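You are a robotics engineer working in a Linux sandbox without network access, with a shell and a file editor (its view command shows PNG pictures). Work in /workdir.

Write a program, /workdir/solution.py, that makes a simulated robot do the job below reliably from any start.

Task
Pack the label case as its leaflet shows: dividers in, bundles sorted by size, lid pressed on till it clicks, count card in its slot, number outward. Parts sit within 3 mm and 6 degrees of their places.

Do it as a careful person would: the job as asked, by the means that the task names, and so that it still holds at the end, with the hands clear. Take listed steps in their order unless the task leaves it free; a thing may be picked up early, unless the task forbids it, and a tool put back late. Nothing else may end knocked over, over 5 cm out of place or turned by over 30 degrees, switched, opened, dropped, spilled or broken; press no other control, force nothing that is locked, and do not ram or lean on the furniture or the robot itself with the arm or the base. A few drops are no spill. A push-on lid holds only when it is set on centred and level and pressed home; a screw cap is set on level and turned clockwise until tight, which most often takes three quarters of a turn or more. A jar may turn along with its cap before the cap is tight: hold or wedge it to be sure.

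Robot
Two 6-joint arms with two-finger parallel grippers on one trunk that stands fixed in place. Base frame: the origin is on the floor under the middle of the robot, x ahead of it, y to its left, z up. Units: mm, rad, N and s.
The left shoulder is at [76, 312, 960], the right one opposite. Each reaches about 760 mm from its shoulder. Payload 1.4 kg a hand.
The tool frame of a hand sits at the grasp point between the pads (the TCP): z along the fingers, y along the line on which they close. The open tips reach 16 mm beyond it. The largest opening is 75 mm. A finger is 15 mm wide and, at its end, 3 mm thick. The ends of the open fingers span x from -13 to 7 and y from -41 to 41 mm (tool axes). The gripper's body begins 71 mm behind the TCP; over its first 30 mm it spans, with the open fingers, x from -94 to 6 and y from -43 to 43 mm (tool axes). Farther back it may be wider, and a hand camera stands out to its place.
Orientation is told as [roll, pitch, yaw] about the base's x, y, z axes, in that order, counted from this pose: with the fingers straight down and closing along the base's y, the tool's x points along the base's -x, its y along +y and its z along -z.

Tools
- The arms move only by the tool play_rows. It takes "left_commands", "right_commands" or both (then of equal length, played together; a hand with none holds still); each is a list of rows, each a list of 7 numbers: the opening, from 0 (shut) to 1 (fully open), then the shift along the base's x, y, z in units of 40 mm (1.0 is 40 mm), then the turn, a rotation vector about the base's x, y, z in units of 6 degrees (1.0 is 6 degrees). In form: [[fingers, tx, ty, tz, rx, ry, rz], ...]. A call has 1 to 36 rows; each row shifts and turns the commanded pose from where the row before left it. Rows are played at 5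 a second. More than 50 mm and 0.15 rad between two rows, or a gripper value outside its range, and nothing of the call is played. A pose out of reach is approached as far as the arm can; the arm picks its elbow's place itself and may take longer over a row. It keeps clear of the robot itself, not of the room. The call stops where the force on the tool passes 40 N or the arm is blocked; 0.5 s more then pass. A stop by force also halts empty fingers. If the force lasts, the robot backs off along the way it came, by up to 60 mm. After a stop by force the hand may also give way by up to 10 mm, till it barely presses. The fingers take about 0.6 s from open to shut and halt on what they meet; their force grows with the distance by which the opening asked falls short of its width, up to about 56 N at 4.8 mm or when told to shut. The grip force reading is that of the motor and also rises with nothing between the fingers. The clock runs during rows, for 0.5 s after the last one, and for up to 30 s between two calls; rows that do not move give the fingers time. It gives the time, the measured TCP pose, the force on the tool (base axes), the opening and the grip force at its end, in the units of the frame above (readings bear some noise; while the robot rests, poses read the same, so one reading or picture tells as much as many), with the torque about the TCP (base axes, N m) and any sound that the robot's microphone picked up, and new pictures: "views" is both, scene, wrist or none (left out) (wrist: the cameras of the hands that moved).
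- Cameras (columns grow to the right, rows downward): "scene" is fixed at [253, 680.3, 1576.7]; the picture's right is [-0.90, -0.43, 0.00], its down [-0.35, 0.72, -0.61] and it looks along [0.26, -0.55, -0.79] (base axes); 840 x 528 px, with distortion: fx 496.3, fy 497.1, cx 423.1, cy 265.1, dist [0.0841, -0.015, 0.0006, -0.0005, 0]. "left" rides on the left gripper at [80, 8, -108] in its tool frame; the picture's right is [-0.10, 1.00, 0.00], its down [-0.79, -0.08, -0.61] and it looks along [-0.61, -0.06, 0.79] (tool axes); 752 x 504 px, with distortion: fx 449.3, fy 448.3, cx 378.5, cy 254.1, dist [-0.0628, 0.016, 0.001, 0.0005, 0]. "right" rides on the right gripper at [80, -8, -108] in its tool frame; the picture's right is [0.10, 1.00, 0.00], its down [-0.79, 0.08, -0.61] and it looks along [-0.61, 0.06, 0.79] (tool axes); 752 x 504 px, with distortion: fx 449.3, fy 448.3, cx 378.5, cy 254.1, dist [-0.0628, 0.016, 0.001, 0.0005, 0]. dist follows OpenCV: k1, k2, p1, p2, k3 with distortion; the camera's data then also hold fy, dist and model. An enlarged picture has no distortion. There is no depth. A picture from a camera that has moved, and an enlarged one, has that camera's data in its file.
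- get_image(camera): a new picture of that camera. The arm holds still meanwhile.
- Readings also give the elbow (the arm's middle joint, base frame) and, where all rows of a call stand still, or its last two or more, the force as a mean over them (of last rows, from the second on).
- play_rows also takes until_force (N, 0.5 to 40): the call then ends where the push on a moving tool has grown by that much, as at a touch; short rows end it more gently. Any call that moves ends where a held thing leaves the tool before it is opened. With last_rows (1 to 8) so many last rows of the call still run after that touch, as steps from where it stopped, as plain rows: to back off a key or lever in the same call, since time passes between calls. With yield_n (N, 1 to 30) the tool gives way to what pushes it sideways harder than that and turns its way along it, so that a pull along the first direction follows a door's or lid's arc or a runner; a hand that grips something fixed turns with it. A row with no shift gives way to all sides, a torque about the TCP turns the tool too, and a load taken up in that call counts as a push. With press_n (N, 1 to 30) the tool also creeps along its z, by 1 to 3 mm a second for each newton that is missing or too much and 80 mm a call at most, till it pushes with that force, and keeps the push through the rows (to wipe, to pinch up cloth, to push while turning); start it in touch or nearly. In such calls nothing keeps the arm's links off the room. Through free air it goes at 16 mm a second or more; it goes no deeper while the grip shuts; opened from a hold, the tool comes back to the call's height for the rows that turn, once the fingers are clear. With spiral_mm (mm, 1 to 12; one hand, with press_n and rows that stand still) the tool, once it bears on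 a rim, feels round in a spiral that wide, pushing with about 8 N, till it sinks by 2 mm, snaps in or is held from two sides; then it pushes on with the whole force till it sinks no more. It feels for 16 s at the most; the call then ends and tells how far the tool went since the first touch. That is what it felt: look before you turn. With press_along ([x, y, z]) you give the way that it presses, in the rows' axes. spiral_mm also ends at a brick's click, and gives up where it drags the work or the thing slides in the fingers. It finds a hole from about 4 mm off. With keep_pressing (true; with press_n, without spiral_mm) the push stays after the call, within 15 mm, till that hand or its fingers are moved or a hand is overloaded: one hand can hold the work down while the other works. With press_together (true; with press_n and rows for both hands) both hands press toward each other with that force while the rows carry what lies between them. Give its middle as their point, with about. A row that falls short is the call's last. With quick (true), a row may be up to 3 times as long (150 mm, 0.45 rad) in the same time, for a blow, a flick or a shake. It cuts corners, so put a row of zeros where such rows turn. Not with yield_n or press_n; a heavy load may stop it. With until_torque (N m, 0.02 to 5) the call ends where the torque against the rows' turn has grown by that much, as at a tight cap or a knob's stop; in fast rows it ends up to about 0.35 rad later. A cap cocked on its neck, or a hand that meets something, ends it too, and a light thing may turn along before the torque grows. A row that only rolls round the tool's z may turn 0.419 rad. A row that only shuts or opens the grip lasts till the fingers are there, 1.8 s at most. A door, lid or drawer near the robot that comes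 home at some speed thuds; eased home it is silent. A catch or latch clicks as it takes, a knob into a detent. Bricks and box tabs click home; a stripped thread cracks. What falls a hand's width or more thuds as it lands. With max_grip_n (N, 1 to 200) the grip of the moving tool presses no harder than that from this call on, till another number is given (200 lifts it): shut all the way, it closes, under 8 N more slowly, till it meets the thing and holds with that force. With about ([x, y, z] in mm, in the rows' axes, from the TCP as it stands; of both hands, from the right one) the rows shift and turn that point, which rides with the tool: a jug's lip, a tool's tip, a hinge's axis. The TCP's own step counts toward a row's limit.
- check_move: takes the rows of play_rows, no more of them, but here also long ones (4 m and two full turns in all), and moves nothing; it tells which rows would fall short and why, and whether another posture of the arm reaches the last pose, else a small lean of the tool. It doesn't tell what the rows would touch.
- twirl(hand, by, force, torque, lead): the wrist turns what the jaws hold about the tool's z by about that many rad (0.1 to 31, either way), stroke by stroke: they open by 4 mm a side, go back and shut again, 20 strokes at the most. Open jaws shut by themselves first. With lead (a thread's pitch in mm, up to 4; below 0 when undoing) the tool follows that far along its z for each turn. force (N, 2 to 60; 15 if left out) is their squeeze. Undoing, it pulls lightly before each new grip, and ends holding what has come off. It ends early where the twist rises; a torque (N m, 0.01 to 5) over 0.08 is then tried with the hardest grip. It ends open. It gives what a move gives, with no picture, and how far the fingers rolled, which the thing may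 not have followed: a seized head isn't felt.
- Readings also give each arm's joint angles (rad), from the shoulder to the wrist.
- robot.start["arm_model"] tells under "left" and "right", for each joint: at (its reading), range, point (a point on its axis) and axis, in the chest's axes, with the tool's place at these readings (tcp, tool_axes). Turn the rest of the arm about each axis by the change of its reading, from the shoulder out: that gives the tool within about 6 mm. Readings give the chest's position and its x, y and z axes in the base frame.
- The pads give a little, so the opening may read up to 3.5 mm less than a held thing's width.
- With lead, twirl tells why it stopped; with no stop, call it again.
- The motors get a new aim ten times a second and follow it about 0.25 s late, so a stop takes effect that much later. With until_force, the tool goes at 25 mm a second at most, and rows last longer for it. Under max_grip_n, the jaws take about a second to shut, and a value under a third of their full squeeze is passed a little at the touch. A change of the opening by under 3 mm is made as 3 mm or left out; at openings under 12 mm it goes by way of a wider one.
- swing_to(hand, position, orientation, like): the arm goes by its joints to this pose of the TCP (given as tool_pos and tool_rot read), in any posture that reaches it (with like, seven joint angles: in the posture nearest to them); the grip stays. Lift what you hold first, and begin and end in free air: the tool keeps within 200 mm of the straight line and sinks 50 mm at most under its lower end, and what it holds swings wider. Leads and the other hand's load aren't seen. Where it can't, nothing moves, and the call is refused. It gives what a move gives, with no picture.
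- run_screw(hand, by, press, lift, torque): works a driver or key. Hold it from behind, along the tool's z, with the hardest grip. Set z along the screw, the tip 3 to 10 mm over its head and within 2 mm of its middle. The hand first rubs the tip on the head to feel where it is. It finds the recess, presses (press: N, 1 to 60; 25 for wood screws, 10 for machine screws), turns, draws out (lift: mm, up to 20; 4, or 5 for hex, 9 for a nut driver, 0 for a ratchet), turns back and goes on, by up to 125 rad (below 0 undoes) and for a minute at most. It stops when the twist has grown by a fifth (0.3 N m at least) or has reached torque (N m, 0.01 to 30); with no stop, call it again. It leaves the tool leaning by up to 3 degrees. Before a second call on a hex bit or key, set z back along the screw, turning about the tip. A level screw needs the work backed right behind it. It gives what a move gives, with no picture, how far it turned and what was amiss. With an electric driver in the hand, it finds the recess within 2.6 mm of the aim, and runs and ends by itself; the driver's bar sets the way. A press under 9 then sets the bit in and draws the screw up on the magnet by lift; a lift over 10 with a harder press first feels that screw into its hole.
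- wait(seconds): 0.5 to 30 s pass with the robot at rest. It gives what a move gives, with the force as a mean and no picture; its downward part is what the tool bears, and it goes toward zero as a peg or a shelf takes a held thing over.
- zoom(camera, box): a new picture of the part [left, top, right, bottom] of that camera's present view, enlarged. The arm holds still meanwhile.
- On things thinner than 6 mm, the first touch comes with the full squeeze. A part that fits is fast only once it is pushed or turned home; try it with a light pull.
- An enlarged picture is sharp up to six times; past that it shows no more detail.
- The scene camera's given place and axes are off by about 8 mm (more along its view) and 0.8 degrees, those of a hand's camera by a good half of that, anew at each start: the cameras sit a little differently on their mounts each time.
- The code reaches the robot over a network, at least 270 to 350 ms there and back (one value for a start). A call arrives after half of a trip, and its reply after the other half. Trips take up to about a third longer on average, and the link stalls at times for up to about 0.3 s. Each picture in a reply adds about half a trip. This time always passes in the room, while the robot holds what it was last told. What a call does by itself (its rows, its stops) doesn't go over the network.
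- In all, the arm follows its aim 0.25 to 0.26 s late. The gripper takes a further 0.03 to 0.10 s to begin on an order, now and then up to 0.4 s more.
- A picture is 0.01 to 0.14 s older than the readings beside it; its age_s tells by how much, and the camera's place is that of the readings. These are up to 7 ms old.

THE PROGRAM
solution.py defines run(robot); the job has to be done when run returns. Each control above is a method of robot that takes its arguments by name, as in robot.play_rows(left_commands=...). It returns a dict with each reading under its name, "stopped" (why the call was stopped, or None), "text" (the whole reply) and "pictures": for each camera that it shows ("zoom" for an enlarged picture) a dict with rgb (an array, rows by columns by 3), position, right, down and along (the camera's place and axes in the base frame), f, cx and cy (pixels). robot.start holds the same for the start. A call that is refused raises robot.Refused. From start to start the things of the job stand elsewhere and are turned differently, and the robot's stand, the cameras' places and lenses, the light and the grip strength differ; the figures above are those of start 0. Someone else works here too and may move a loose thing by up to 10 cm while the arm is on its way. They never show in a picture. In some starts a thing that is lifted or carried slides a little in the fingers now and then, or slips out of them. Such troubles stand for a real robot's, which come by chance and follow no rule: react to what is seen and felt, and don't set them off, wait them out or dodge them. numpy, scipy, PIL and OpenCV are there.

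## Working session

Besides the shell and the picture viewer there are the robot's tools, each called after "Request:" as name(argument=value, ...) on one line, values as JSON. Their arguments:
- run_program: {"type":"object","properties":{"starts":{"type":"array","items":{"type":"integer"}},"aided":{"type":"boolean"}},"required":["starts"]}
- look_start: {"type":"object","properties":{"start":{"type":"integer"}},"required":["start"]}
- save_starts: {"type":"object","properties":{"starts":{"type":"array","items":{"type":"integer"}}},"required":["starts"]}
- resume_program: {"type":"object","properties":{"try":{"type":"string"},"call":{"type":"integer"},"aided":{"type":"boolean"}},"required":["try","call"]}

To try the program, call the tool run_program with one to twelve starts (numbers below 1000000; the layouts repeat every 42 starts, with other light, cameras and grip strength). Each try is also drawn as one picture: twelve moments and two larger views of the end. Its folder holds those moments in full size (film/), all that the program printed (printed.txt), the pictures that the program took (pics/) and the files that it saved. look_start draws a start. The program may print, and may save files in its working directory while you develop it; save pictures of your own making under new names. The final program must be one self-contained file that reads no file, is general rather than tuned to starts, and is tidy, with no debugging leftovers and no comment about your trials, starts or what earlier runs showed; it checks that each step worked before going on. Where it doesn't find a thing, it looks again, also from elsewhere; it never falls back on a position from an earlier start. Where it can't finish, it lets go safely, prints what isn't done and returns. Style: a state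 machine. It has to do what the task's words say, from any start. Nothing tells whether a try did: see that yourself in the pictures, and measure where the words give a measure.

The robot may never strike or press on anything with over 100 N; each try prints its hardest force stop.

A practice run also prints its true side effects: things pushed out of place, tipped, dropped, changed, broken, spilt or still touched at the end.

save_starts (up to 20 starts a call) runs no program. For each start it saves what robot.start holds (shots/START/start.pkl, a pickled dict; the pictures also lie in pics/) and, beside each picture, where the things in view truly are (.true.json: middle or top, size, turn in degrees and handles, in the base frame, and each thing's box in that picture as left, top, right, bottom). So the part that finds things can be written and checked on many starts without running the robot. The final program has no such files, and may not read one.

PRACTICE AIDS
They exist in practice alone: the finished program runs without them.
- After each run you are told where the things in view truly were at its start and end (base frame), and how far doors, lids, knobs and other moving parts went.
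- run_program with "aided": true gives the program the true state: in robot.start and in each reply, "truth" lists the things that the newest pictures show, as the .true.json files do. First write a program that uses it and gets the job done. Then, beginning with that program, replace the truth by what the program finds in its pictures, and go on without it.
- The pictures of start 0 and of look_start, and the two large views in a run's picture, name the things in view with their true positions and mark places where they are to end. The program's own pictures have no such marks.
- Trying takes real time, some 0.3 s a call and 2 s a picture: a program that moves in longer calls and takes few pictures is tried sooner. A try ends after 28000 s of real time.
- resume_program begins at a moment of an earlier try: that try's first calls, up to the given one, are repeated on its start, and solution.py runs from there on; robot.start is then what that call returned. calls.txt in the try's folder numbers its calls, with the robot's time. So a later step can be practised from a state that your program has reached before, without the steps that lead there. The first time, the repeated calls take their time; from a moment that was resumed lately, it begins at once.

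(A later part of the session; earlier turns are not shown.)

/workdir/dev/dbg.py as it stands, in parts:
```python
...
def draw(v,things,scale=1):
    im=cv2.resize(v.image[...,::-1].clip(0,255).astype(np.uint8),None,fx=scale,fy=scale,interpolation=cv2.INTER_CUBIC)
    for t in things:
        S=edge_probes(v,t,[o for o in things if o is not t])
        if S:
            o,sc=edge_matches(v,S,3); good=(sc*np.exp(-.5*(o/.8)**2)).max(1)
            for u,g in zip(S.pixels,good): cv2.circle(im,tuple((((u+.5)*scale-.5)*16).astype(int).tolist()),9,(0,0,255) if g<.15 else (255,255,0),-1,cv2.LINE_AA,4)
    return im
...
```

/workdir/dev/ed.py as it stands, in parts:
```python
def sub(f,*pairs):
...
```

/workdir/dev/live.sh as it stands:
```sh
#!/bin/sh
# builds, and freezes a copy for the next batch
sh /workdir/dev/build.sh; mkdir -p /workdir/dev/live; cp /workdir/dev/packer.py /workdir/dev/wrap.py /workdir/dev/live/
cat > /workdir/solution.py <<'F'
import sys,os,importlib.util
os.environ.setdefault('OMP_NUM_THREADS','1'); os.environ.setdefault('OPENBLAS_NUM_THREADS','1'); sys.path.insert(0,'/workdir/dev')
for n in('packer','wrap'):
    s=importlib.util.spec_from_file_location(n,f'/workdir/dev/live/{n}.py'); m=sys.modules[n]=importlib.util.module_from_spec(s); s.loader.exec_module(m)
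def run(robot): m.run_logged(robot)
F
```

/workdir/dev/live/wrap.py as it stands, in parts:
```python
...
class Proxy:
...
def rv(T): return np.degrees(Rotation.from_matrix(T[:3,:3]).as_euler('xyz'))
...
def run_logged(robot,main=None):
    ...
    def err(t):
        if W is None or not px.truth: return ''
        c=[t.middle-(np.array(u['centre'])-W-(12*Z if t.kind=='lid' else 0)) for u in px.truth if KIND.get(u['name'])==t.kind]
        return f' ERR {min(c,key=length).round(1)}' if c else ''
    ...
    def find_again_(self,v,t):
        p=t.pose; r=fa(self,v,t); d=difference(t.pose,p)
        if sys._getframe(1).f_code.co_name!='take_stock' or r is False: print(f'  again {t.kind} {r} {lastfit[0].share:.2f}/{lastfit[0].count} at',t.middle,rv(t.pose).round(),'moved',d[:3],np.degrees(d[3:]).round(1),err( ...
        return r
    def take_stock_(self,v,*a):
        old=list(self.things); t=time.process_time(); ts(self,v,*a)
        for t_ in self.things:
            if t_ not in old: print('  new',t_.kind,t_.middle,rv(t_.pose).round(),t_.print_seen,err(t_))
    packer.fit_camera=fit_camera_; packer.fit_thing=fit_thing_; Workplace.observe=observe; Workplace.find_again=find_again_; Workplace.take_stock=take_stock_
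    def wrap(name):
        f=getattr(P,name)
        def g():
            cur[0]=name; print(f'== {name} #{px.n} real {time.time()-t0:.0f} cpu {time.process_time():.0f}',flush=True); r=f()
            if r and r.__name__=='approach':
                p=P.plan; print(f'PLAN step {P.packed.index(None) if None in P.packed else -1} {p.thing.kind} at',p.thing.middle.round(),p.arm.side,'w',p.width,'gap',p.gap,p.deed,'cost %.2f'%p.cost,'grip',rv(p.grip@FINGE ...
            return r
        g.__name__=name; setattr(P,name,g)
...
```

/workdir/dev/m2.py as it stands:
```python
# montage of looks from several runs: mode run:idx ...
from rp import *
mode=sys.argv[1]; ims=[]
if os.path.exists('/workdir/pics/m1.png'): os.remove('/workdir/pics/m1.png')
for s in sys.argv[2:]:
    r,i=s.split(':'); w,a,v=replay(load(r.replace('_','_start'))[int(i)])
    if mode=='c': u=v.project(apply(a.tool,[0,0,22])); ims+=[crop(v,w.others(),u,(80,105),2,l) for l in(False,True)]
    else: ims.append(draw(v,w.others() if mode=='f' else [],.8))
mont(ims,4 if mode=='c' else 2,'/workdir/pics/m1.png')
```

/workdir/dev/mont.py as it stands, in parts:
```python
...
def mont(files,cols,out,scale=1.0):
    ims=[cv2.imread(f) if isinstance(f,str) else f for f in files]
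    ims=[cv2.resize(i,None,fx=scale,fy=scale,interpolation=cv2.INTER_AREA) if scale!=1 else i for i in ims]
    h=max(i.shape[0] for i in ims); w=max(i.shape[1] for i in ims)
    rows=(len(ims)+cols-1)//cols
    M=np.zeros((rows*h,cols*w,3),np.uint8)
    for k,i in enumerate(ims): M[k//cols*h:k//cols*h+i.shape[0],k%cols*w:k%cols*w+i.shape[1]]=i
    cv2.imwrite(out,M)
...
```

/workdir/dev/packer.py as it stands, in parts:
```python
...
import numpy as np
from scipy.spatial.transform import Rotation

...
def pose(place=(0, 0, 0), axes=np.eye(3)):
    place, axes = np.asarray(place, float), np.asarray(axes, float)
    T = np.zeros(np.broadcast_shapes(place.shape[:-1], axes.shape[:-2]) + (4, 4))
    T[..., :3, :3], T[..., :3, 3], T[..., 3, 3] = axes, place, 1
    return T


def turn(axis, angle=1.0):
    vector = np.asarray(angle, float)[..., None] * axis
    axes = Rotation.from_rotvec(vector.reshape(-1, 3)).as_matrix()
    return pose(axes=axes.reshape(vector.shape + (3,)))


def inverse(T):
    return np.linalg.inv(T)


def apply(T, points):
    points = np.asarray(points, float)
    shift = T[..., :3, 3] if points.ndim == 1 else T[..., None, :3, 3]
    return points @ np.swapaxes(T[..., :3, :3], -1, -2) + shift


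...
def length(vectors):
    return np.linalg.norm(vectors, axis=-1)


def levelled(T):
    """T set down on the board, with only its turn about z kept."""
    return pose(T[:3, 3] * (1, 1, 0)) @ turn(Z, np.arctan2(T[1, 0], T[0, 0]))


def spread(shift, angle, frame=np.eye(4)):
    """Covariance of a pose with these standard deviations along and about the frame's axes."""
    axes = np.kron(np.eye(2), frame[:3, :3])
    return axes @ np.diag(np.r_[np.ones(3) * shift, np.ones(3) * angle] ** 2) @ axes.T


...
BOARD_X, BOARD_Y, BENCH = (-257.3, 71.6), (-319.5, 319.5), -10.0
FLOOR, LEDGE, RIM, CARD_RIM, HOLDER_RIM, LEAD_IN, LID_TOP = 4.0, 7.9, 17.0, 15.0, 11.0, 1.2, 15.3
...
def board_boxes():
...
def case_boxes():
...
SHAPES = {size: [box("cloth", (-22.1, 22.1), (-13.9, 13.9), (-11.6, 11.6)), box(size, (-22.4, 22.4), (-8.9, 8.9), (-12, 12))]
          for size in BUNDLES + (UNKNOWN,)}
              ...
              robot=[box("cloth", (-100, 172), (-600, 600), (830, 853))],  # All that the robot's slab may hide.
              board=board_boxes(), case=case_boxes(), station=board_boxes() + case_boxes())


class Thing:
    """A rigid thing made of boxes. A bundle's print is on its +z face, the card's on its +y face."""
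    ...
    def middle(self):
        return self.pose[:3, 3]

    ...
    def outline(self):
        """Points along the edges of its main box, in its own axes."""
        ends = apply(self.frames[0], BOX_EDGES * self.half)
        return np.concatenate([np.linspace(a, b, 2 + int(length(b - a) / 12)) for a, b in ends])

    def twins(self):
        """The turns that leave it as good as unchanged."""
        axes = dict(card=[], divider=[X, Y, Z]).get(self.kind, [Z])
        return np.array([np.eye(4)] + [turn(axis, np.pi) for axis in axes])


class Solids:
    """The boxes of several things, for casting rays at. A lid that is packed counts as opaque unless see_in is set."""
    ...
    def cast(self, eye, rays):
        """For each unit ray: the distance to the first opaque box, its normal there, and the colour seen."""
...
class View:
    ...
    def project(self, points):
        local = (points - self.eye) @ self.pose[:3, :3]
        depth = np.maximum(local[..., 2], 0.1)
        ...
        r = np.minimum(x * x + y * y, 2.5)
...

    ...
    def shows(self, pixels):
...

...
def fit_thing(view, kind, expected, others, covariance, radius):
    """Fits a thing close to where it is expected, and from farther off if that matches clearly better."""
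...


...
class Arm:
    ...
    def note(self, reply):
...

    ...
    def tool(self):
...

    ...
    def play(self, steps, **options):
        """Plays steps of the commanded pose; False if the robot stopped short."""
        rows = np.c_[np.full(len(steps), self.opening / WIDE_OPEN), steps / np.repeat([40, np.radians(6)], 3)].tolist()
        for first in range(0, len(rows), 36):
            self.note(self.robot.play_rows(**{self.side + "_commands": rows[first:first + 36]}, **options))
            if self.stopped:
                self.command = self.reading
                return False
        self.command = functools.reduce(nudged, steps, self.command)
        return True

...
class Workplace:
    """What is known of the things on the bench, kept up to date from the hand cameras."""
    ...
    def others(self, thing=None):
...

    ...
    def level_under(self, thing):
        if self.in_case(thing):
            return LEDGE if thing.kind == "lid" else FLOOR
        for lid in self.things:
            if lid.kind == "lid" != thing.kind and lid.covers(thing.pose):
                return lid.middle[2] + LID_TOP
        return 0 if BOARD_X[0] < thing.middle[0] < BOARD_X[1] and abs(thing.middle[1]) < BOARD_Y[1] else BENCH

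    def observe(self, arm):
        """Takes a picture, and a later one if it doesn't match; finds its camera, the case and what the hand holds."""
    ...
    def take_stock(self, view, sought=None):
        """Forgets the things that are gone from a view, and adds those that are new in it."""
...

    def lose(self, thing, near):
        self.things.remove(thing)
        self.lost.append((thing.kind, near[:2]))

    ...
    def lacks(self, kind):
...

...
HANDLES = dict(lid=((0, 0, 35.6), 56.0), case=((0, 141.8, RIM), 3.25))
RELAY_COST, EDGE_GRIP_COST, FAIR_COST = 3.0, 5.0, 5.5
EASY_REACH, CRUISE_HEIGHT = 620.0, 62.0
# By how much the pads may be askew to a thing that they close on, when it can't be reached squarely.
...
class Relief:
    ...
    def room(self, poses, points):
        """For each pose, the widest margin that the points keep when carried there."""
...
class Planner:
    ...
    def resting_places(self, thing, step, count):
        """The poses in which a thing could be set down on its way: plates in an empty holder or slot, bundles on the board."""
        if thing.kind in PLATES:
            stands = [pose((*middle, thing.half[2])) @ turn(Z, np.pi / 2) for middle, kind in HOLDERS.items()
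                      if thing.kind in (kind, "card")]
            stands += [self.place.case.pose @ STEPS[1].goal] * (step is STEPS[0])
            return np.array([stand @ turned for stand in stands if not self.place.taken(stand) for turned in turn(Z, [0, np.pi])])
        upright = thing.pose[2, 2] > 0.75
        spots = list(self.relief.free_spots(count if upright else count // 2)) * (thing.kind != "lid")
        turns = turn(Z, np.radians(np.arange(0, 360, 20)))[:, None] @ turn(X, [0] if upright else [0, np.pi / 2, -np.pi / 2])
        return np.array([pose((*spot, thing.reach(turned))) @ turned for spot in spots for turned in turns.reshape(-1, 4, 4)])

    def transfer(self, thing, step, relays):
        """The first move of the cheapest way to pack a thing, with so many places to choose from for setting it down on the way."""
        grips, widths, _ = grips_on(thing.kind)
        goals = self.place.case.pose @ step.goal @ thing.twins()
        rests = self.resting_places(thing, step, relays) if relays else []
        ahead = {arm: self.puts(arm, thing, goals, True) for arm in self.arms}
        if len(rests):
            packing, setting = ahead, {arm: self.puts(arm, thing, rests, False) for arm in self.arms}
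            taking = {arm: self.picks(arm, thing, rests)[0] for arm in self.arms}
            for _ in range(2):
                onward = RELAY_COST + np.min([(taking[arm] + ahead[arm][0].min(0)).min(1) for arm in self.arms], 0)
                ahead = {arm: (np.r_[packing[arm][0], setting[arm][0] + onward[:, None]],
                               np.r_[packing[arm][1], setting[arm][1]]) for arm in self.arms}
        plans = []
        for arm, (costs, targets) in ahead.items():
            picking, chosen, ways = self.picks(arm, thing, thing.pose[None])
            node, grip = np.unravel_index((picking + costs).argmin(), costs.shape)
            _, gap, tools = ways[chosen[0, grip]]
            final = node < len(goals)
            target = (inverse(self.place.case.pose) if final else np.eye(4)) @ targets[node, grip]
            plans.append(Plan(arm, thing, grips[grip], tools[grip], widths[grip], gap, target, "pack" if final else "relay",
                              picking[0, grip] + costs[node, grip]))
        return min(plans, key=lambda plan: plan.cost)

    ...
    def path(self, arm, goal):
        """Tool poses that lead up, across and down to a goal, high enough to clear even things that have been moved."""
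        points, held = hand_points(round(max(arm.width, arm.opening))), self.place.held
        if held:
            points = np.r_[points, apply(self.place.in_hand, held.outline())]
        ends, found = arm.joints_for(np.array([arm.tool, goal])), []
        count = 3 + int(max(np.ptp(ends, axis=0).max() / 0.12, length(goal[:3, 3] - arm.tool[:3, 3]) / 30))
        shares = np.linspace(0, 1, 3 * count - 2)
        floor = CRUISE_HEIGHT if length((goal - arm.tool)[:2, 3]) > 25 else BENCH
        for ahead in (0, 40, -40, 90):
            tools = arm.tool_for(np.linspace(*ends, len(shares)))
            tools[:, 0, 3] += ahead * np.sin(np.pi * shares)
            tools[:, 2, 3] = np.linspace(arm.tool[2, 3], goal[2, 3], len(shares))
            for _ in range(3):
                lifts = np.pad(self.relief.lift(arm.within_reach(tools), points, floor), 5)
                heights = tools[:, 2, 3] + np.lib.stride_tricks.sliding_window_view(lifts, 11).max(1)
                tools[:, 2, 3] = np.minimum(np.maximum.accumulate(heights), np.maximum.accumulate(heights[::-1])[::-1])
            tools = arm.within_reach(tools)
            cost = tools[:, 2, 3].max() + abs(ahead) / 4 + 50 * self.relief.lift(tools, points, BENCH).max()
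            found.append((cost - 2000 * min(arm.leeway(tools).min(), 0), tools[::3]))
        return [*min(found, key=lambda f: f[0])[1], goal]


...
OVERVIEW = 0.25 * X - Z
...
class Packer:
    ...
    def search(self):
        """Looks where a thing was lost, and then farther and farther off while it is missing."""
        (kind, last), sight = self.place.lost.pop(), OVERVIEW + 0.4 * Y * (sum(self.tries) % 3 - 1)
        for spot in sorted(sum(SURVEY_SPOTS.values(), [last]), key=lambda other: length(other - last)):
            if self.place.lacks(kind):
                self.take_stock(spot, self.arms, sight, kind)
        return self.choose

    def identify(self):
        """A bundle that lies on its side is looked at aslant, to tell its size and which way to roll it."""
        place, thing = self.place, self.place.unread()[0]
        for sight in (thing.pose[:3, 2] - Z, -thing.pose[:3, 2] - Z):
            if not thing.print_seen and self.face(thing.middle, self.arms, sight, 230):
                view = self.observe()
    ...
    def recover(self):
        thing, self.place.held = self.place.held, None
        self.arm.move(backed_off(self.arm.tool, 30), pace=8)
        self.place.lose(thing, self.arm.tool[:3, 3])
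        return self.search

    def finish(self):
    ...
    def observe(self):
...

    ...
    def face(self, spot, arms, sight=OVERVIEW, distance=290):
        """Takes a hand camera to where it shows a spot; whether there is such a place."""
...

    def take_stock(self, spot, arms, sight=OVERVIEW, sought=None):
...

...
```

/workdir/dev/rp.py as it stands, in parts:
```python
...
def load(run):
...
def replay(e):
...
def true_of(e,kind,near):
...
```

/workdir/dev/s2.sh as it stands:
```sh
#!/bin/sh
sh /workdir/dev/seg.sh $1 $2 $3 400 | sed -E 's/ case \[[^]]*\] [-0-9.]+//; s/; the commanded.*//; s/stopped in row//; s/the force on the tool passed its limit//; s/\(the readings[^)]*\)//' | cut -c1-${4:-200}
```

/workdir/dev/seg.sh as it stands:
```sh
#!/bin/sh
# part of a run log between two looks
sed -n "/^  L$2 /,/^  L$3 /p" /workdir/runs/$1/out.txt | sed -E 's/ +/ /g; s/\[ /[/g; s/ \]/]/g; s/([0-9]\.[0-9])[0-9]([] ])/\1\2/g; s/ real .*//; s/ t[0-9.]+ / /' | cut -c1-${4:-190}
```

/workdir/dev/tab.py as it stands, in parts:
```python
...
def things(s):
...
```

View /workdir/pics/m1.png

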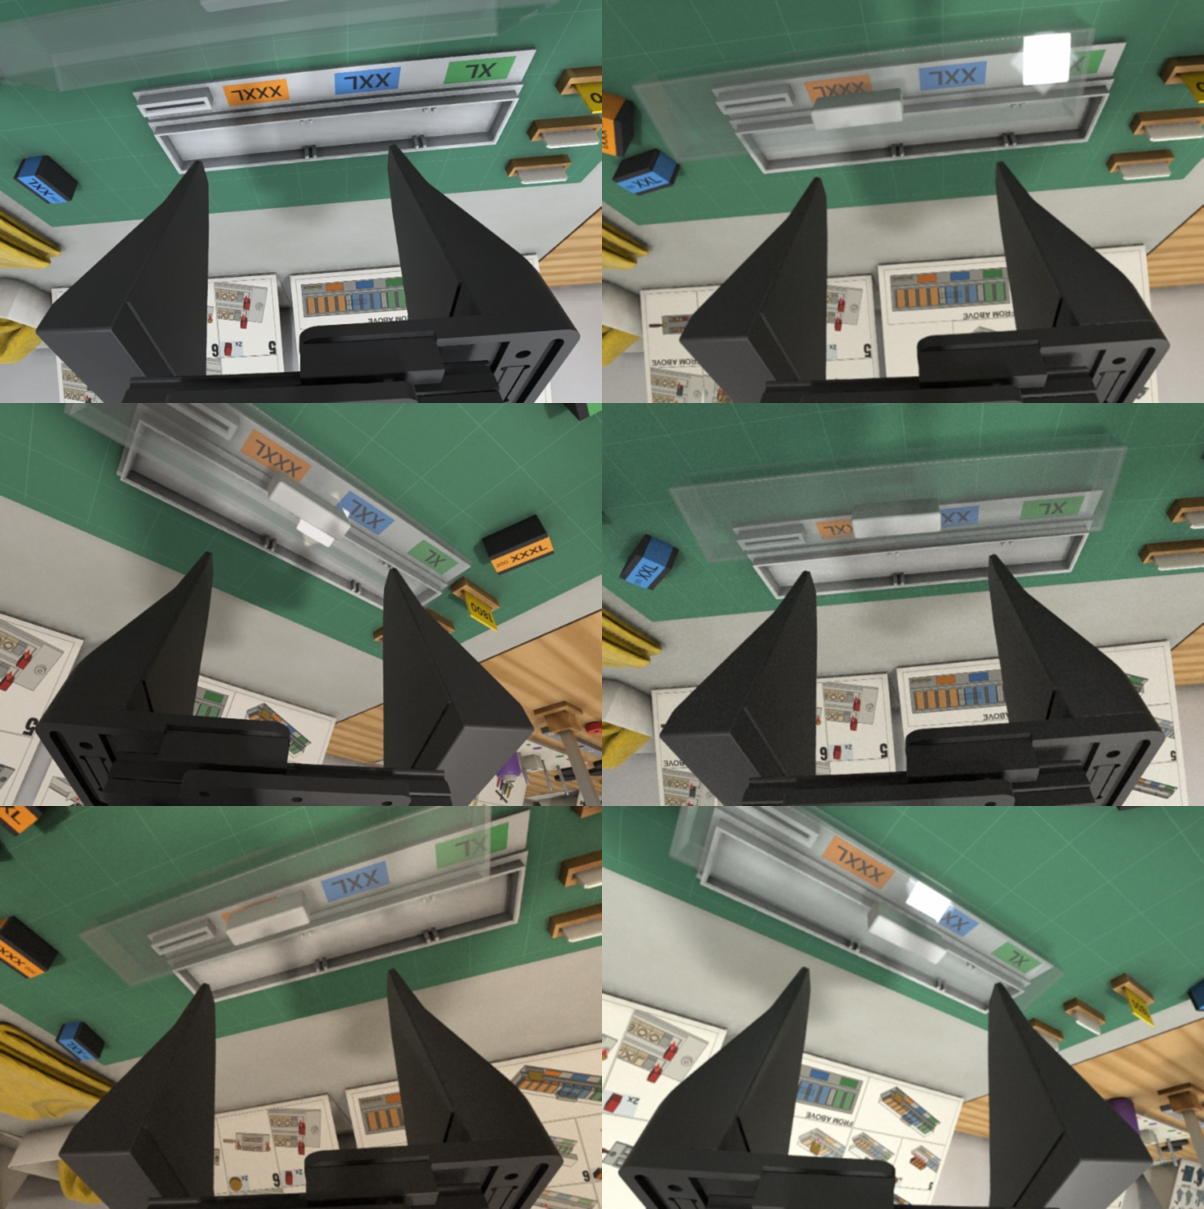

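```bash
cd /workdir/dev && cat > w1.py <<'E'
# caches the views after lid drops
from rp import *
import re
out=[]
for r in sys.argv[2:]:
    L=load(r); txt=open(f'/workdir/runs/{r}/out.txt').read().splitlines(); n=0; drop=0
    for l in txt:
        if l.startswith('DROP'): n=6; drop+=1; at=np.array(re.findall(r'\[(.*)\]',l)[0].split(),float)
        if l.startswith('== grasp'): n=0
        m=re.match(r'  L(\d+)',l)
        if m and n:
            n-=1; e=L[int(m[1])]; w,a,v=replay(e); t=true_of(e,'lid',at)
            w.things=[x for x in w.things if x.kind!='lid']
            if t is not None: out.append(dict(name=f'{r[9:]}.{drop}:{m[1]}',w=w,v=v,true=t+12*Z,at=at,first=n==5))
pickle.dump(out,open(sys.argv[1],'wb')); print(len(out))
E
python w1.py lid1.pkl 035_start5 035_start12 035_start0 035_start2 035_start3 035_start8 035_start6 035_start1
cat > w2.py <<'E'
from rp import *
from scipy.optimize import linprog
def propped(w,where):
    lid=Thing('lid',levelled(where)); rim=lid.outline()*(1,1,0); eye=lid.middle+2000*Z; sight=apply(lid.pose,rim)-eye
    h=np.maximum(length(sight)-Solids(w.others(w.robot)).cast(eye,sight/length(sight)[:,None])[0],BENCH)
    a,b,z=linprog(Z,-rim-Z,-h,bounds=(None,None)).x
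    return lid.pose@pose(z*Z)@turn(np.array((b,-a,0)))@pose(lid.half*Z)
if __name__=='__main__':
  D=pickle.load(open('lid1.pkl','rb')); ims=[]
  for d in D:
    if not d['first']: continue
    w,v=d['w'],d['v']; t0=time.time(); R=[]
    for x in range(-70,31,10):
      for y in (-15,0,15):
        g=propped(w,pose(d['at']+(x,y,0)))
        f=fit_thing(v,'lid',g,w.others(),spread((6,10,3),(.03,.12,.05),g),20); R.append((f.share,f.count,x,y,f.pose))
    R.sort(key=lambda r:-r[0]); print(d['name'],'true-at',(d['true']-d['at'])[:2].round(),'rel case',(d['true']-w.case.middle).round(),'%.1fs'%(time.time()-t0))
    for r in R[:3]: print('    %.2f/%d'%r[:2],r[2:4],rv(r[4]).round(),'ERR',(apply(r[4],12*Z)-d['true']).round())
    ims.append(draw(v,[Thing('lid',R[0][4])]+w.others(),.8))
  mont(ims[:6],2,'/workdir/pics/m1.png')
E
python w2.py
```

```text
65
5.1:13 true-at [-92. -18.] rel case [-122.  -40.   23.] 6.3s
    0.64/417 (10, 0) [ 0. 18.  1.] ERR [97. 13.  7.]
    0.62/324 (-50, 0) [  2. -10.   2.] ERR [43. 17. -2.]
    0.61/384 (-50, -15) [  2. -15.   1.] ERR [41.  5.  4.]
12.1:13 true-at [-100.  -25.] rel case [-119.  -39.   23.] 2.8s
    0.72/457 (-10, 15) [-1. 12. -1.] ERR [90. 46.  7.]
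    0.66/440 (-50, 15) [-3. -6. -2.] ERR [37. 42. 10.]
    0.62/343 (-60, 15) [-1.  0. -1.] ERR [37. 42.  5.]
0.1:13 true-at [-39. -24.] rel case [-58. -37.  33.] 3.3s
    0.58/320 (-30, 0) [1. 7. 2.] ERR [ 5. 12. -2.]
    0.53/344 (-30, 15) [-3.  6. -2.] ERR [ 3. 41.  1.]
    0.48/264 (-40, -15) [  0. -17.   1.] ERR [ 2. -1. -2.]
2.1:13 true-at [-22. -21.] rel case [-60. -48.  29.] 2.7s
    0.63/260 (-20, -15) [ 1. -8.  1.] ERR [ 1. -0. -1.]
    0.58/359 (20, 0) [ 1. 16.  2.] ERR [43. 15.  8.]
    0.57/308 (0, -15) [  2. -20.   1.] ERR [19. -2.  4.]
2.2:17 true-at [-27. -15.] rel case [-48. -30.  34.] 2.4s
    0.81/346 (-10, -15) [ -0. -33.   1.] ERR [ 7. -0.  1.]
    0.70/260 (-20, 15) [  0. -28.   1.] ERR [11. 32. -7.]
    0.59/294 (0, 0) [-3.  8. -2.] ERR [32. 16. -2.]
3.1:9 true-at [-29.  -1.] rel case [-88. -10.  31.] 2.9s
    0.79/359 (-20, 0) [ -0. -13.  -1.] ERR [ 2. -0. -2.]
    0.79/354 (-20, -15) [ -0. -12.  -1.] ERR [ 2. -0. -2.]
    0.78/357 (-30, 0) [ -0. -12.  -1.] ERR [ 2. -0. -2.]
8.1:11 true-at [-33. -16.] rel case [-65. -32.  27.] 2.7s
    0.85/241 (-30, -15) [ 0. -3. -0.] ERR [ 2.  0. -2.]
    0.85/240 (-20, -15) [ 0. -3. -0.] ERR [ 2.  0. -2.]
    0.71/302 (-30, 0) [-3. -3. -2.] ERR [-1. 13.  3.]
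6.1:9 true-at [-40.  -2.] rel case [-86.  -9.  31.] 3.1s
    0.77/511 (-30, 15) [ -3. -21.  -2.] ERR [ 1. 16. -1.]
    0.60/468 (20, 0) [-0. -0. -0.] ERR [57.  1. 12.]
    0.56/376 (20, -15) [0. 5. 0.] ERR [ 62. -14.   6.]
6.2:14 true-at [-16.  -4.] rel case [-43. -13.  34.] 2.1s
    0.66/299 (-10, 15) [ -3. -17.  -1.] ERR [ 8. 22. -9.]
    0.62/371 (0, 15) [-0.  5. -0.] ERR [18. 20.  1.]
    0.61/378 (20, 0) [ -0. -18.  -0.] ERR [30. -2. -4.]
1.1:9 true-at [-38.   3.] rel case [-115.   -5.   24.] 2.2s
    0.89/310 (-40, 0) [-0.  2. -1.] ERR [ 1.  0. -2.]
    0.88/311 (-30, 0) [-0.  2. -1.] ERR [ 1.  0. -2.]
    0.88/310 (-30, 15) [-0.  2. -1.] ERR [ 1.  0. -2.]
1.2:11 true-at [-26.  -1.] rel case [-97.  -9.  24.] 2.4s
    0.80/372 (30, 15) [ -0. -32.  -0.] ERR [58. 16.  5.]
    0.76/217 (30, -15) [ 0. -8.  0.] ERR [ 57. -11.   2.]
    0.68/367 (30, 0) [  1. -26.   0.] ERR [57.  7.  7.]
1.3:16 true-at [-18.  -1.] rel case [-88. -15.  27.] 2.6s
    0.66/343 (-10, -15) [ -0. -26.  -1.] ERR [-9. -7.  8.]
    0.54/324 (-20, -15) [ 0. -7. -1.] ERR [-6.  1. -1.]
    0.53/320 (-20, 0) [ 1. -7. -1.] ERR [-6.  1. -1.]
1.4:22 true-at [-30.  -4.] rel case [-67. -14.  27.] 2.7s
    0.79/399 (-20, 0) [ 1. -3. -0.] ERR [0. 0. 1.]
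    0.79/400 (-20, -15) [ 1. -3. -0.] ERR [0. 0. 1.]
    0.69/537 (-40, 15) [ -2. -22.  -1.] ERR [-9. 12.  8.]
```

```bash
cd /workdir/dev && sh s2.sh 035_start5 11 22 150 | grep -v "^ #" | head -30; python m2.py r 035_5:14 035_5:15 035_12:14 035_12:15
```

```text
 L11 #44 tool [-148.7 36.6 141.7] lag -0.9 b0.85/309 c0.92/914
== choose #44
== fetch_case #44
== choose #44
== fetch_case #44
== choose #44
PLAN step 11 lid at [-162. -29. 12.] left w 56.0 gap 7.0 pack cost 1.6 grip [0. -33. 0.] skew 0 target [0. 0. 20.] [0. 0. -0.]
== approach #44
 L12 #46 tool [-165.8 -28.8 80.9] lag -0.7 b0.90/100 c0.91/671
 again lid True 0.78/260 at [-160.6 -29.0 12.2] [0. 0. 1.] moved [0.9 -0.2 0.1] [-0.3 -0.5 0.3] ERR [0.9 -0.1 0.3]
== grasp #46
== carry #51
DROP 6 [-87.7 12.6 119.3]
== recover #53
== search #54
 L13 #56 tool [-174.9 14.0 143.6] lag 0.0 b0.78/280 c0.90/821
 L14 #59 tool [-139.3 -133.7 127.1] lag 0.3 b1.00/100 c0.89/570
 L15 #62 tool [-287.7 68.8 164.8] lag 0.9 b0.97/316 c0.81/420
 L16 #64 tool [-299.2 -80.4 157.2] lag 0.1 b0.88/340 c0.83/513
 L17 #66 tool [-115.1 190.8 137.0] lag 0.2 b0.81/394 c0.96/450
 L18 #68 tool [-185.9 290.5 148.4] lag -1.1 b0.89/398 c0.90/320
 L19 #70 tool [-289.9 248.6 161.7] lag -1.1 b0.86/389 c0.77/423
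 L20 #73 tool [-153.7 -283.5 149.6] lag 0.7 b0.82/113 c0.83/320
 L21 #75 tool [-279.1 -271.6 156.2] lag -0.9 b0.93/199 c0.75/297
== finish #75
Not done: lid, card, putting the case back
```

View /workdir/pics/m1.png

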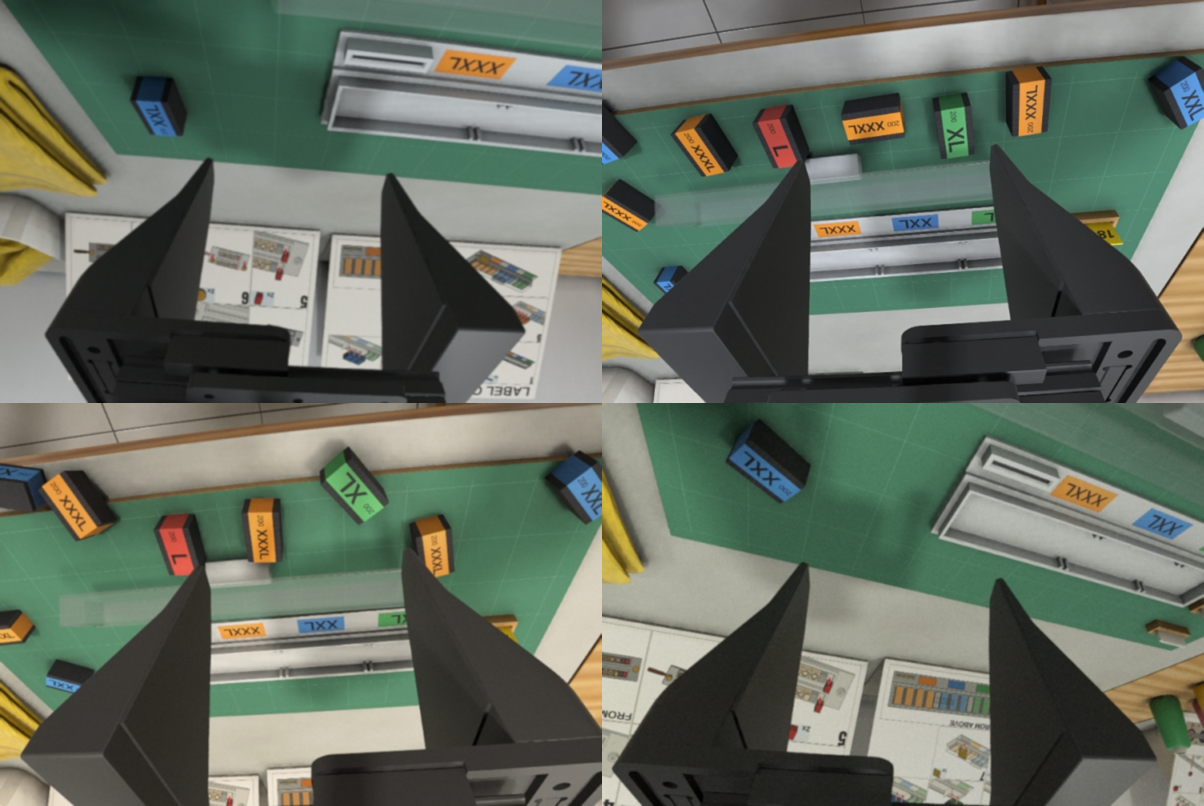

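```bash
cd /workdir/dev && cat > w3.py <<'E'
from w2 import *
SHAPES['handle']=SHAPES['lid'][2:]
def seek(w,v,at):
    R=[]; O=w.others()
    for x in range(-70,21,10):
      for y in (-15,0,15):
        g=propped(w,pose(at+(x,y,0))); C=spread((6,10,3),(.03,.12,.05),g)
        h=fit_thing(v,'handle',g,O,C,20)
        if h.share<.4: continue
        f=fit_thing(v,'lid',h.pose,O,np.linalg.inv(np.linalg.inv(C)+h.information/50),15)
        h=fit_thing(v,'handle',f.pose,O,spread(.3,.01),4)
        R.append((f.share*h.share,f.share,f.count,h.share,h.count,x,y,f.pose))
    R.sort(key=lambda r:-r[0]); return R
if __name__=='__main__':
  D=pickle.load(open(sys.argv[1],'rb')); k=0
  for d in D:
    k=0 if d['first'] else k+1
    if k>2: continue
    w,v=d['w'],d['v']; t0=time.time(); R=[r for r in seek(w,v,d['at']) if r[4]>25]
    E=[length(apply(r[-1],12*Z)-d['true']) for r in R]; good=[r for r,e in zip(R,E) if e<8]; bad=[r for r,e in zip(R,E) if e>=8]
    s=lambda G:'%.2f (%.2f/%d %.2f/%d)'%G[0][:5]+' roll %.0f '%rv(G[0][-1])[1]+str((apply(G[0][-1],12*Z)-d['true']).round()) if G else '-'
    print(d['name'],int(v.shows(v.project(d['true']+15*Z))),'%.0fs'%(time.time()-t0),'GOOD',s(good),' BAD',s(bad))
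E
python w3.py lid1.pkl
```

```text
5.1:13 1 3s GOOD -  BAD 0.30 (0.73/403 0.40/62) roll 12 [94. 20.  6.]
5.1:14 0 2s GOOD -  BAD 0.29 (0.56/232 0.53/51) roll -2 [43. 15.  5.]
5.1:15 1 2s GOOD -  BAD 0.31 (0.62/137 0.50/56) roll 28 [94. -2.  4.]
12.1:13 1 3s GOOD -  BAD 0.34 (0.75/441 0.45/64) roll 12 [91. 47.  7.]
12.1:14 1 2s GOOD -  BAD 0.34 (0.73/166 0.46/52) roll 7 [96. 51.  0.]
12.1:15 0 1s GOOD -  BAD 0.37 (0.59/254 0.62/45) roll -30 [79. 54.  6.]
0.1:13 1 2s GOOD 0.41 (0.52/256 0.79/57) roll -17 [ 2. -1. -2.]  BAD 0.31 (0.68/433 0.46/63) roll 13 [28. 44. -1.]
0.1:14 1 2s GOOD 0.49 (0.69/197 0.71/73) roll -18 [ 1. -1. -1.]  BAD 0.45 (0.71/309 0.63/49) roll -18 [21. 32. -0.]
0.1:15 1 2s GOOD 0.39 (0.55/188 0.71/28) roll -17 [ 1.  0. -1.]  BAD 0.41 (0.55/155 0.74/38) roll 10 [28.  4. -1.]
2.1:13 1 2s GOOD 0.44 (0.45/211 0.97/62) roll -7 [ 2. -0. -3.]  BAD 0.49 (0.51/330 0.96/26) roll -18 [23.  3.  4.]
2.1:14 1 2s GOOD 0.59 (0.83/187 0.70/27) roll -8 [-0. -1. -1.]  BAD 0.30 (0.56/151 0.53/57) roll 25 [34.  7. -4.]
2.1:15 1 1s GOOD 0.56 (0.75/200 0.74/66) roll -8 [ 0. -0. -0.]  BAD 0.22 (0.48/143 0.47/36) roll -5 [27. 42.  2.]
2.2:17 1 3s GOOD 0.29 (0.35/280 0.83/59) roll -17 [ 1. -0. -1.]  BAD 0.25 (0.56/350 0.45/75) roll 23 [36. 26. -9.]
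2.2:18 1 1s GOOD 0.67 (0.76/83 0.89/35) roll -17 [ 3. -4. -3.]  BAD 0.37 (0.66/76 0.56/27) roll -10 [-12.  12.   0.]
2.2:19 0 1s GOOD -  BAD 0.16 (0.33/343 0.50/34) roll -5 [-47.  23.   2.]
3.1:9 1 3s GOOD 0.53 (0.78/361 0.68/66) roll -13 [ 2. -0. -2.]  BAD 0.32 (0.64/348 0.51/59) roll -13 [ 4. 18. -3.]
3.1:10 1 3s GOOD 0.50 (0.54/438 0.93/68) roll -15 [ 1. -0. -0.]  BAD 0.44 (0.50/277 0.88/33) roll -8 [46.  5. -7.]
3.1:11 1 2s GOOD 0.76 (0.86/272 0.88/52) roll -14 [ 1.  0. -0.]  BAD 0.32 (0.57/194 0.56/34) roll -14 [ 2. 19. -1.]
8.1:11 1 2s GOOD 0.61 (0.86/238 0.71/69) roll -3 [ 2.  0. -2.]  BAD 0.42 (0.79/317 0.53/75) roll -3 [ 2. 12. -2.]
8.1:12 1 1s GOOD 0.65 (0.87/294 0.75/61) roll -1 [ 0.  0. -0.]  BAD 0.25 (0.45/280 0.55/42) roll -15 [21.  7. 11.]
8.1:13 0 1s GOOD 0.63 (0.73/86 0.87/30) roll -1 [-1. -1. -0.]  BAD 0.27 (0.58/137 0.47/38) roll -0 [24.  7.  0.]
6.1:9 1 3s GOOD 0.38 (0.45/409 0.85/59) roll -14 [ 1. -0. -1.]  BAD 0.48 (0.64/396 0.75/32) roll -33 [47.  5. -3.]
6.1:10 1 2s GOOD 0.50 (0.58/398 0.87/67) roll -15 [ 0. -0. -1.]  BAD 0.42 (0.64/282 0.66/44) roll -28 [45. -2.  4.]
6.1:11 0 1s GOOD 0.56 (0.65/122 0.87/31) roll -14 [-0. -0. -1.]  BAD 0.53 (0.76/154 0.70/47) roll -27 [46.  2.  3.]
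6.2:14 1 2s GOOD 0.64 (0.68/336 0.94/48) roll -15 [ 1.  0. -1.]  BAD 0.28 (0.71/416 0.39/70) roll -30 [26.  0.  3.]
6.2:15 0 2s GOOD -  BAD 0.25 (0.33/258 0.75/32) roll -11 [ 1. 19. -4.]
6.2:16 0 0s GOOD -  BAD -
1.1:9 1 2s GOOD 0.80 (0.88/311 0.90/73) roll 2 [ 1.  0. -2.]  BAD 0.45 (0.55/253 0.81/32) roll -6 [70.  5.  3.]
1.1:10 1 4s GOOD 0.64 (0.90/475 0.71/97) roll 0 [ 3.  1. -2.]  BAD 0.36 (0.80/483 0.45/96) roll -0 [ 4. 12. -3.]
1.2:11 1 2s GOOD 0.54 (0.59/280 0.92/78) roll -0 [ 1. -0. -1.]  BAD 0.48 (0.79/385 0.61/51) roll -32 [58. 13.  5.]
1.2:12 1 2s GOOD 0.40 (0.45/373 0.89/73) roll -0 [ 1.  2. -3.]  BAD 0.08 (0.21/303 0.38/53) roll -20 [31.  9.  6.]
1.2:13 1 2s GOOD 0.74 (0.86/279 0.86/58) roll -0 [-0. -1.  0.]  BAD 0.34 (0.48/243 0.72/32) roll -16 [44. -2.  6.]
1.3:16 1 1s GOOD 0.37 (0.50/248 0.75/69) roll -2 [ 1.  0. -2.]  BAD 0.43 (0.69/397 0.63/51) roll -32 [48. 11.  2.]
1.3:17 1 1s GOOD 0.43 (0.60/144 0.73/33) roll -3 [ 1.  0. -3.]  BAD 0.24 (0.49/242 0.49/67) roll 10 [17.  7.  1.]
1.3:18 0 1s GOOD -  BAD 0.03 (0.07/240 0.38/40) roll 3 [-45.  16.  -3.]
1.4:22 1 2s GOOD 0.73 (0.81/394 0.89/46) roll -3 [ 1.  0. -0.]  BAD 0.26 (0.65/397 0.39/28) roll -19 [23. 26.  8.]
1.4:23 1 3s GOOD 0.73 (0.87/398 0.84/67) roll -4 [ 0. -0.  1.]  BAD 0.40 (0.82/359 0.49/65) roll -3 [ 4. -9. -4.]
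```

```bash
cd /workdir/dev && python - <<'E'
from ed import sub
sub('10','from scipy.spatial.transform import Rotation','from scipy.optimize import linprog\nfrom scipy.spatial.transform import Rotation')
sub('20','''              board=board_boxes(), case=case_boxes(), station=board_boxes() + case_boxes())
''','''              board=board_boxes(), case=case_boxes(), station=board_boxes() + case_boxes())
SHAPES["handle"] = SHAPES["lid"][-1:]
''')
sub('50','''            return LEDGE if thing.kind == "lid" else FLOOR
''','''            return LEDGE * (length((thing.middle - self.case.middle)[:2]) < 12) if thing.kind == "lid" else FLOOR
''',
'''    def lose(self, thing, near):''','''    def let_down(self, where):
        """The pose in which the lid would come to rest at a place, on whatever is under its rim."""
        lid = Thing("lid", where)
        rim, eye = lid.outline() * (1, 1, 0), lid.middle + 2000 * Z
        sight = apply(where, rim) - eye
        heights = length(sight) - Solids(self.others(self.robot)).cast(eye, sight / length(sight)[:, None])[0]
        slope_x, slope_y, height = linprog(Z, -rim - Z, -np.maximum(heights, BENCH), bounds=(None, None)).x
        return where @ pose(height * Z) @ turn(slope_y * X - slope_x * Y) @ pose(lid.half * Z)

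    def add_fallen_lid(self, views):
        """Adds the lid as it lies by the case or leans on it, if its body and its handle match in the views taken together."""
        def match(where):
            shares = [[fit_thing(view, kind, where, others, spread(1, 0.01), 4).share for kind in ("lid", "handle")] for view in views]
            return np.prod(shares, 1).mean()

        others, play, found = self.others(), spread((6, 10, 3), (0.03, 0.12, 0.05)), []
        guesses = [self.let_down(self.case.pose @ pose((x, y, 0))) for x in range(-130, 21, 10) for y in range(-54, 55, 18)]
        for view, guess in itertools.product(views, guesses):
            handle = fit_thing(view, "handle", guess, others, play, 20)
            if handle.share > 0.6:
                where = fit_thing(view, "lid", handle.pose, others, inverse(inverse(play) + handle.information / 50), 15).pose
                found.append((match(where), where))
        self.things += [Thing("lid", where) for score, where in sorted(found, key=lambda f: -f[0])[:1] if score > 0.35]

    def lose(self, thing, near):''')
sub('60','''        """The poses in which a thing could be set down on its way: plates in an empty holder or slot, bundles on the board."""
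''','''        """The poses in which a thing could be set down on its way: plates in an empty holder or slot, the rest on the board."""
        if thing.kind == "lid":
            beside = self.place.case.pose @ pose((-100, 0, thing.half[2])) @ thing.twins()
            return beside[self.relief.room(beside, thing.outline() * (1, 1, 0)) >= 4]
''',
''' count // 2)) * (thing.kind != "lid")''',''' count // 2))''',
'''        plans = []
        for arm, (costs, targets) in ahead.items():
''','''        plans = []
        for arm, (costs, targets) in ahead.items():
            costs[:len(goals)] += LEANING_LID_COST * (thing.kind == "lid" and thing.middle[2] > thing.half[2] + 2)
''',
'RELAY_COST, EDGE_GRIP_COST, FAIR_COST = 3.0, 5.0, 5.5','RELAY_COST, EDGE_GRIP_COST, LEANING_LID_COST, FAIR_COST = 3.0, 5.0, 14.0, 5.5',
'EASY_REACH, CRUISE_HEIGHT = 620.0, 62.0','EASY_REACH, CRUISE_HEIGHT, LID_CRUISE_HEIGHT = 620.0, 62.0, 42.0',
'''        floor = CRUISE_HEIGHT if length((goal - arm.tool)[:2, 3]) > 25 else BENCH
''','''        cruise = LID_CRUISE_HEIGHT if held and held.kind == "lid" else CRUISE_HEIGHT
        floor = cruise if length((goal - arm.tool)[:2, 3]) > 25 else BENCH
''')
sub('70','''                self.take_stock(spot, self.arms, sight, kind)
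        return self.choose
''','''                self.take_stock(spot, self.arms, sight, kind)
        return self.seek_fallen_lid if kind == "lid" and self.place.lacks(kind) else self.choose

    def seek_fallen_lid(self):
        spot, sights = apply(self.place.case.pose, (-70, 0, 30)), [OVERVIEW + side * Y for side in (-0.5, 0, 0.5)]
        self.place.add_fallen_lid([self.observe() for sight in sights if self.face(spot, self.arms, sight)])
        return self.choose
''',
'''        self.place.lose(thing, self.arm.tool[:3, 3])
        return self.search
''','''        self.place.lose(thing, self.arm.tool[:3, 3])
        return self.seek_fallen_lid if thing.kind == "lid" else self.search
''')
sub('wrap.py','''    packer.fit_camera=fit_camera_;''','''    if hasattr(Workplace,'add_fallen_lid'):
        afl=Workplace.add_fallen_lid
        def afl_(self,vs):
            n=len(self.things); afl(self,vs)
            print('  FALLEN',len(vs),*[f'{t.middle} {rv(t.pose).round()} {err(t)}' for t in self.things[n:]])
        Workplace.add_fallen_lid=afl_
    packer.fit_camera=fit_camera_;''')
E
cat > drop_lid2.txt <<'F'
from packer import *
import packer
def main(P):
    rng=np.random.default_rng(int(abs(P.robot.start['left_tool_pos'][0])*10)); left=[3]
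    choose,carry=P.choose,P.carry
    def choose2():
        if P.index==11 and P.place.lacks('lid') and not P.place.lost: return None
        return choose()
    def carry2():
        if left[0] and P.place.held.kind=='lid' and P.plan.deed=='pack' and not P.pecks:
            left[0]-=1; arm=P.arm; play=arm.play
            def dropping(steps,**o):
                n=rng.integers(3,7); N=len(steps); steps=steps[:n+1]
                rows=np.c_[np.zeros(len(steps)),steps/np.repeat([40,np.radians(6)],3)]; rows[-2:,0]=.9
                arm.note(P.robot.play_rows(**{arm.side+'_commands':rows.tolist()})); arm.command=arm.reading
                del arm.play; arm.width=0; print('DROP',n,N,arm.tool[:3,3]); return False
            arm.play=dropping
        return carry()
    choose2.__name__='choose'; P.choose,P.carry=choose2,carry2
    P.run()
def run(robot): m.run_logged(robot,main)
F
sh live.sh && cat drop_lid2.txt >> ../solution.py && cat > w4.py <<'E'
from rp import *
D=pickle.load(open(sys.argv[1],'rb'))
for i,d in enumerate(D):
    if d['first']:
        vs=[e['v'] for e in D[i:i+3] if e['name'].split(':')[0]==d['name'].split(':')[0]]; w=d['w']; n=len(w.things); t=time.time(); w.add_fallen_lid(vs)
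        print(d['name'],len(vs),'%.0fs'%(time.time()-t),[(rv(t.pose).round(),(apply(t.pose,12*Z)-d['true']).round()) for t in w.things[n:]])
E
python w4.py lid1.pkl
```

```text
5.1:13 3 17s [(array([  1., -29.,   0.]), array([84., 20.,  6.]))]
12.1:13 3 19s [(array([  0., -30.,   1.]), array([80., 44.,  5.]))]
0.1:13 3 15s [(array([ -0., -30.,   1.]), array([21., 55., -5.]))]
2.1:13 3 10s [(array([ 0., -8.,  1.]), array([ 0., -0., -0.]))]
2.2:17 3 10s []
3.1:9 3 15s [(array([ -1., -14.,  -1.]), array([ 1., -0., -1.]))]
8.1:11 3 8s [(array([ 0., -3., -0.]), array([ 2.,  0., -2.]))]
6.1:9 3 12s [(array([ -0., -23.,  -0.]), array([50.,  8., -5.]))]
6.2:14 3 8s [(array([  0., -16.,   0.]), array([-1., -0.,  1.]))]
1.1:9 2 11s [(array([-0.,  2., -1.]), array([ 1.,  0., -2.]))]
1.2:11 3 19s [(array([-1.,  0., -2.]), array([ 0.,  1., -2.]))]
1.3:16 3 10s [(array([ 0., -3., -1.]), array([ 1.,  0., -2.]))]
1.4:22 2 8s [(array([ 1., -4., -0.]), array([-0., -0.,  1.]))]
```

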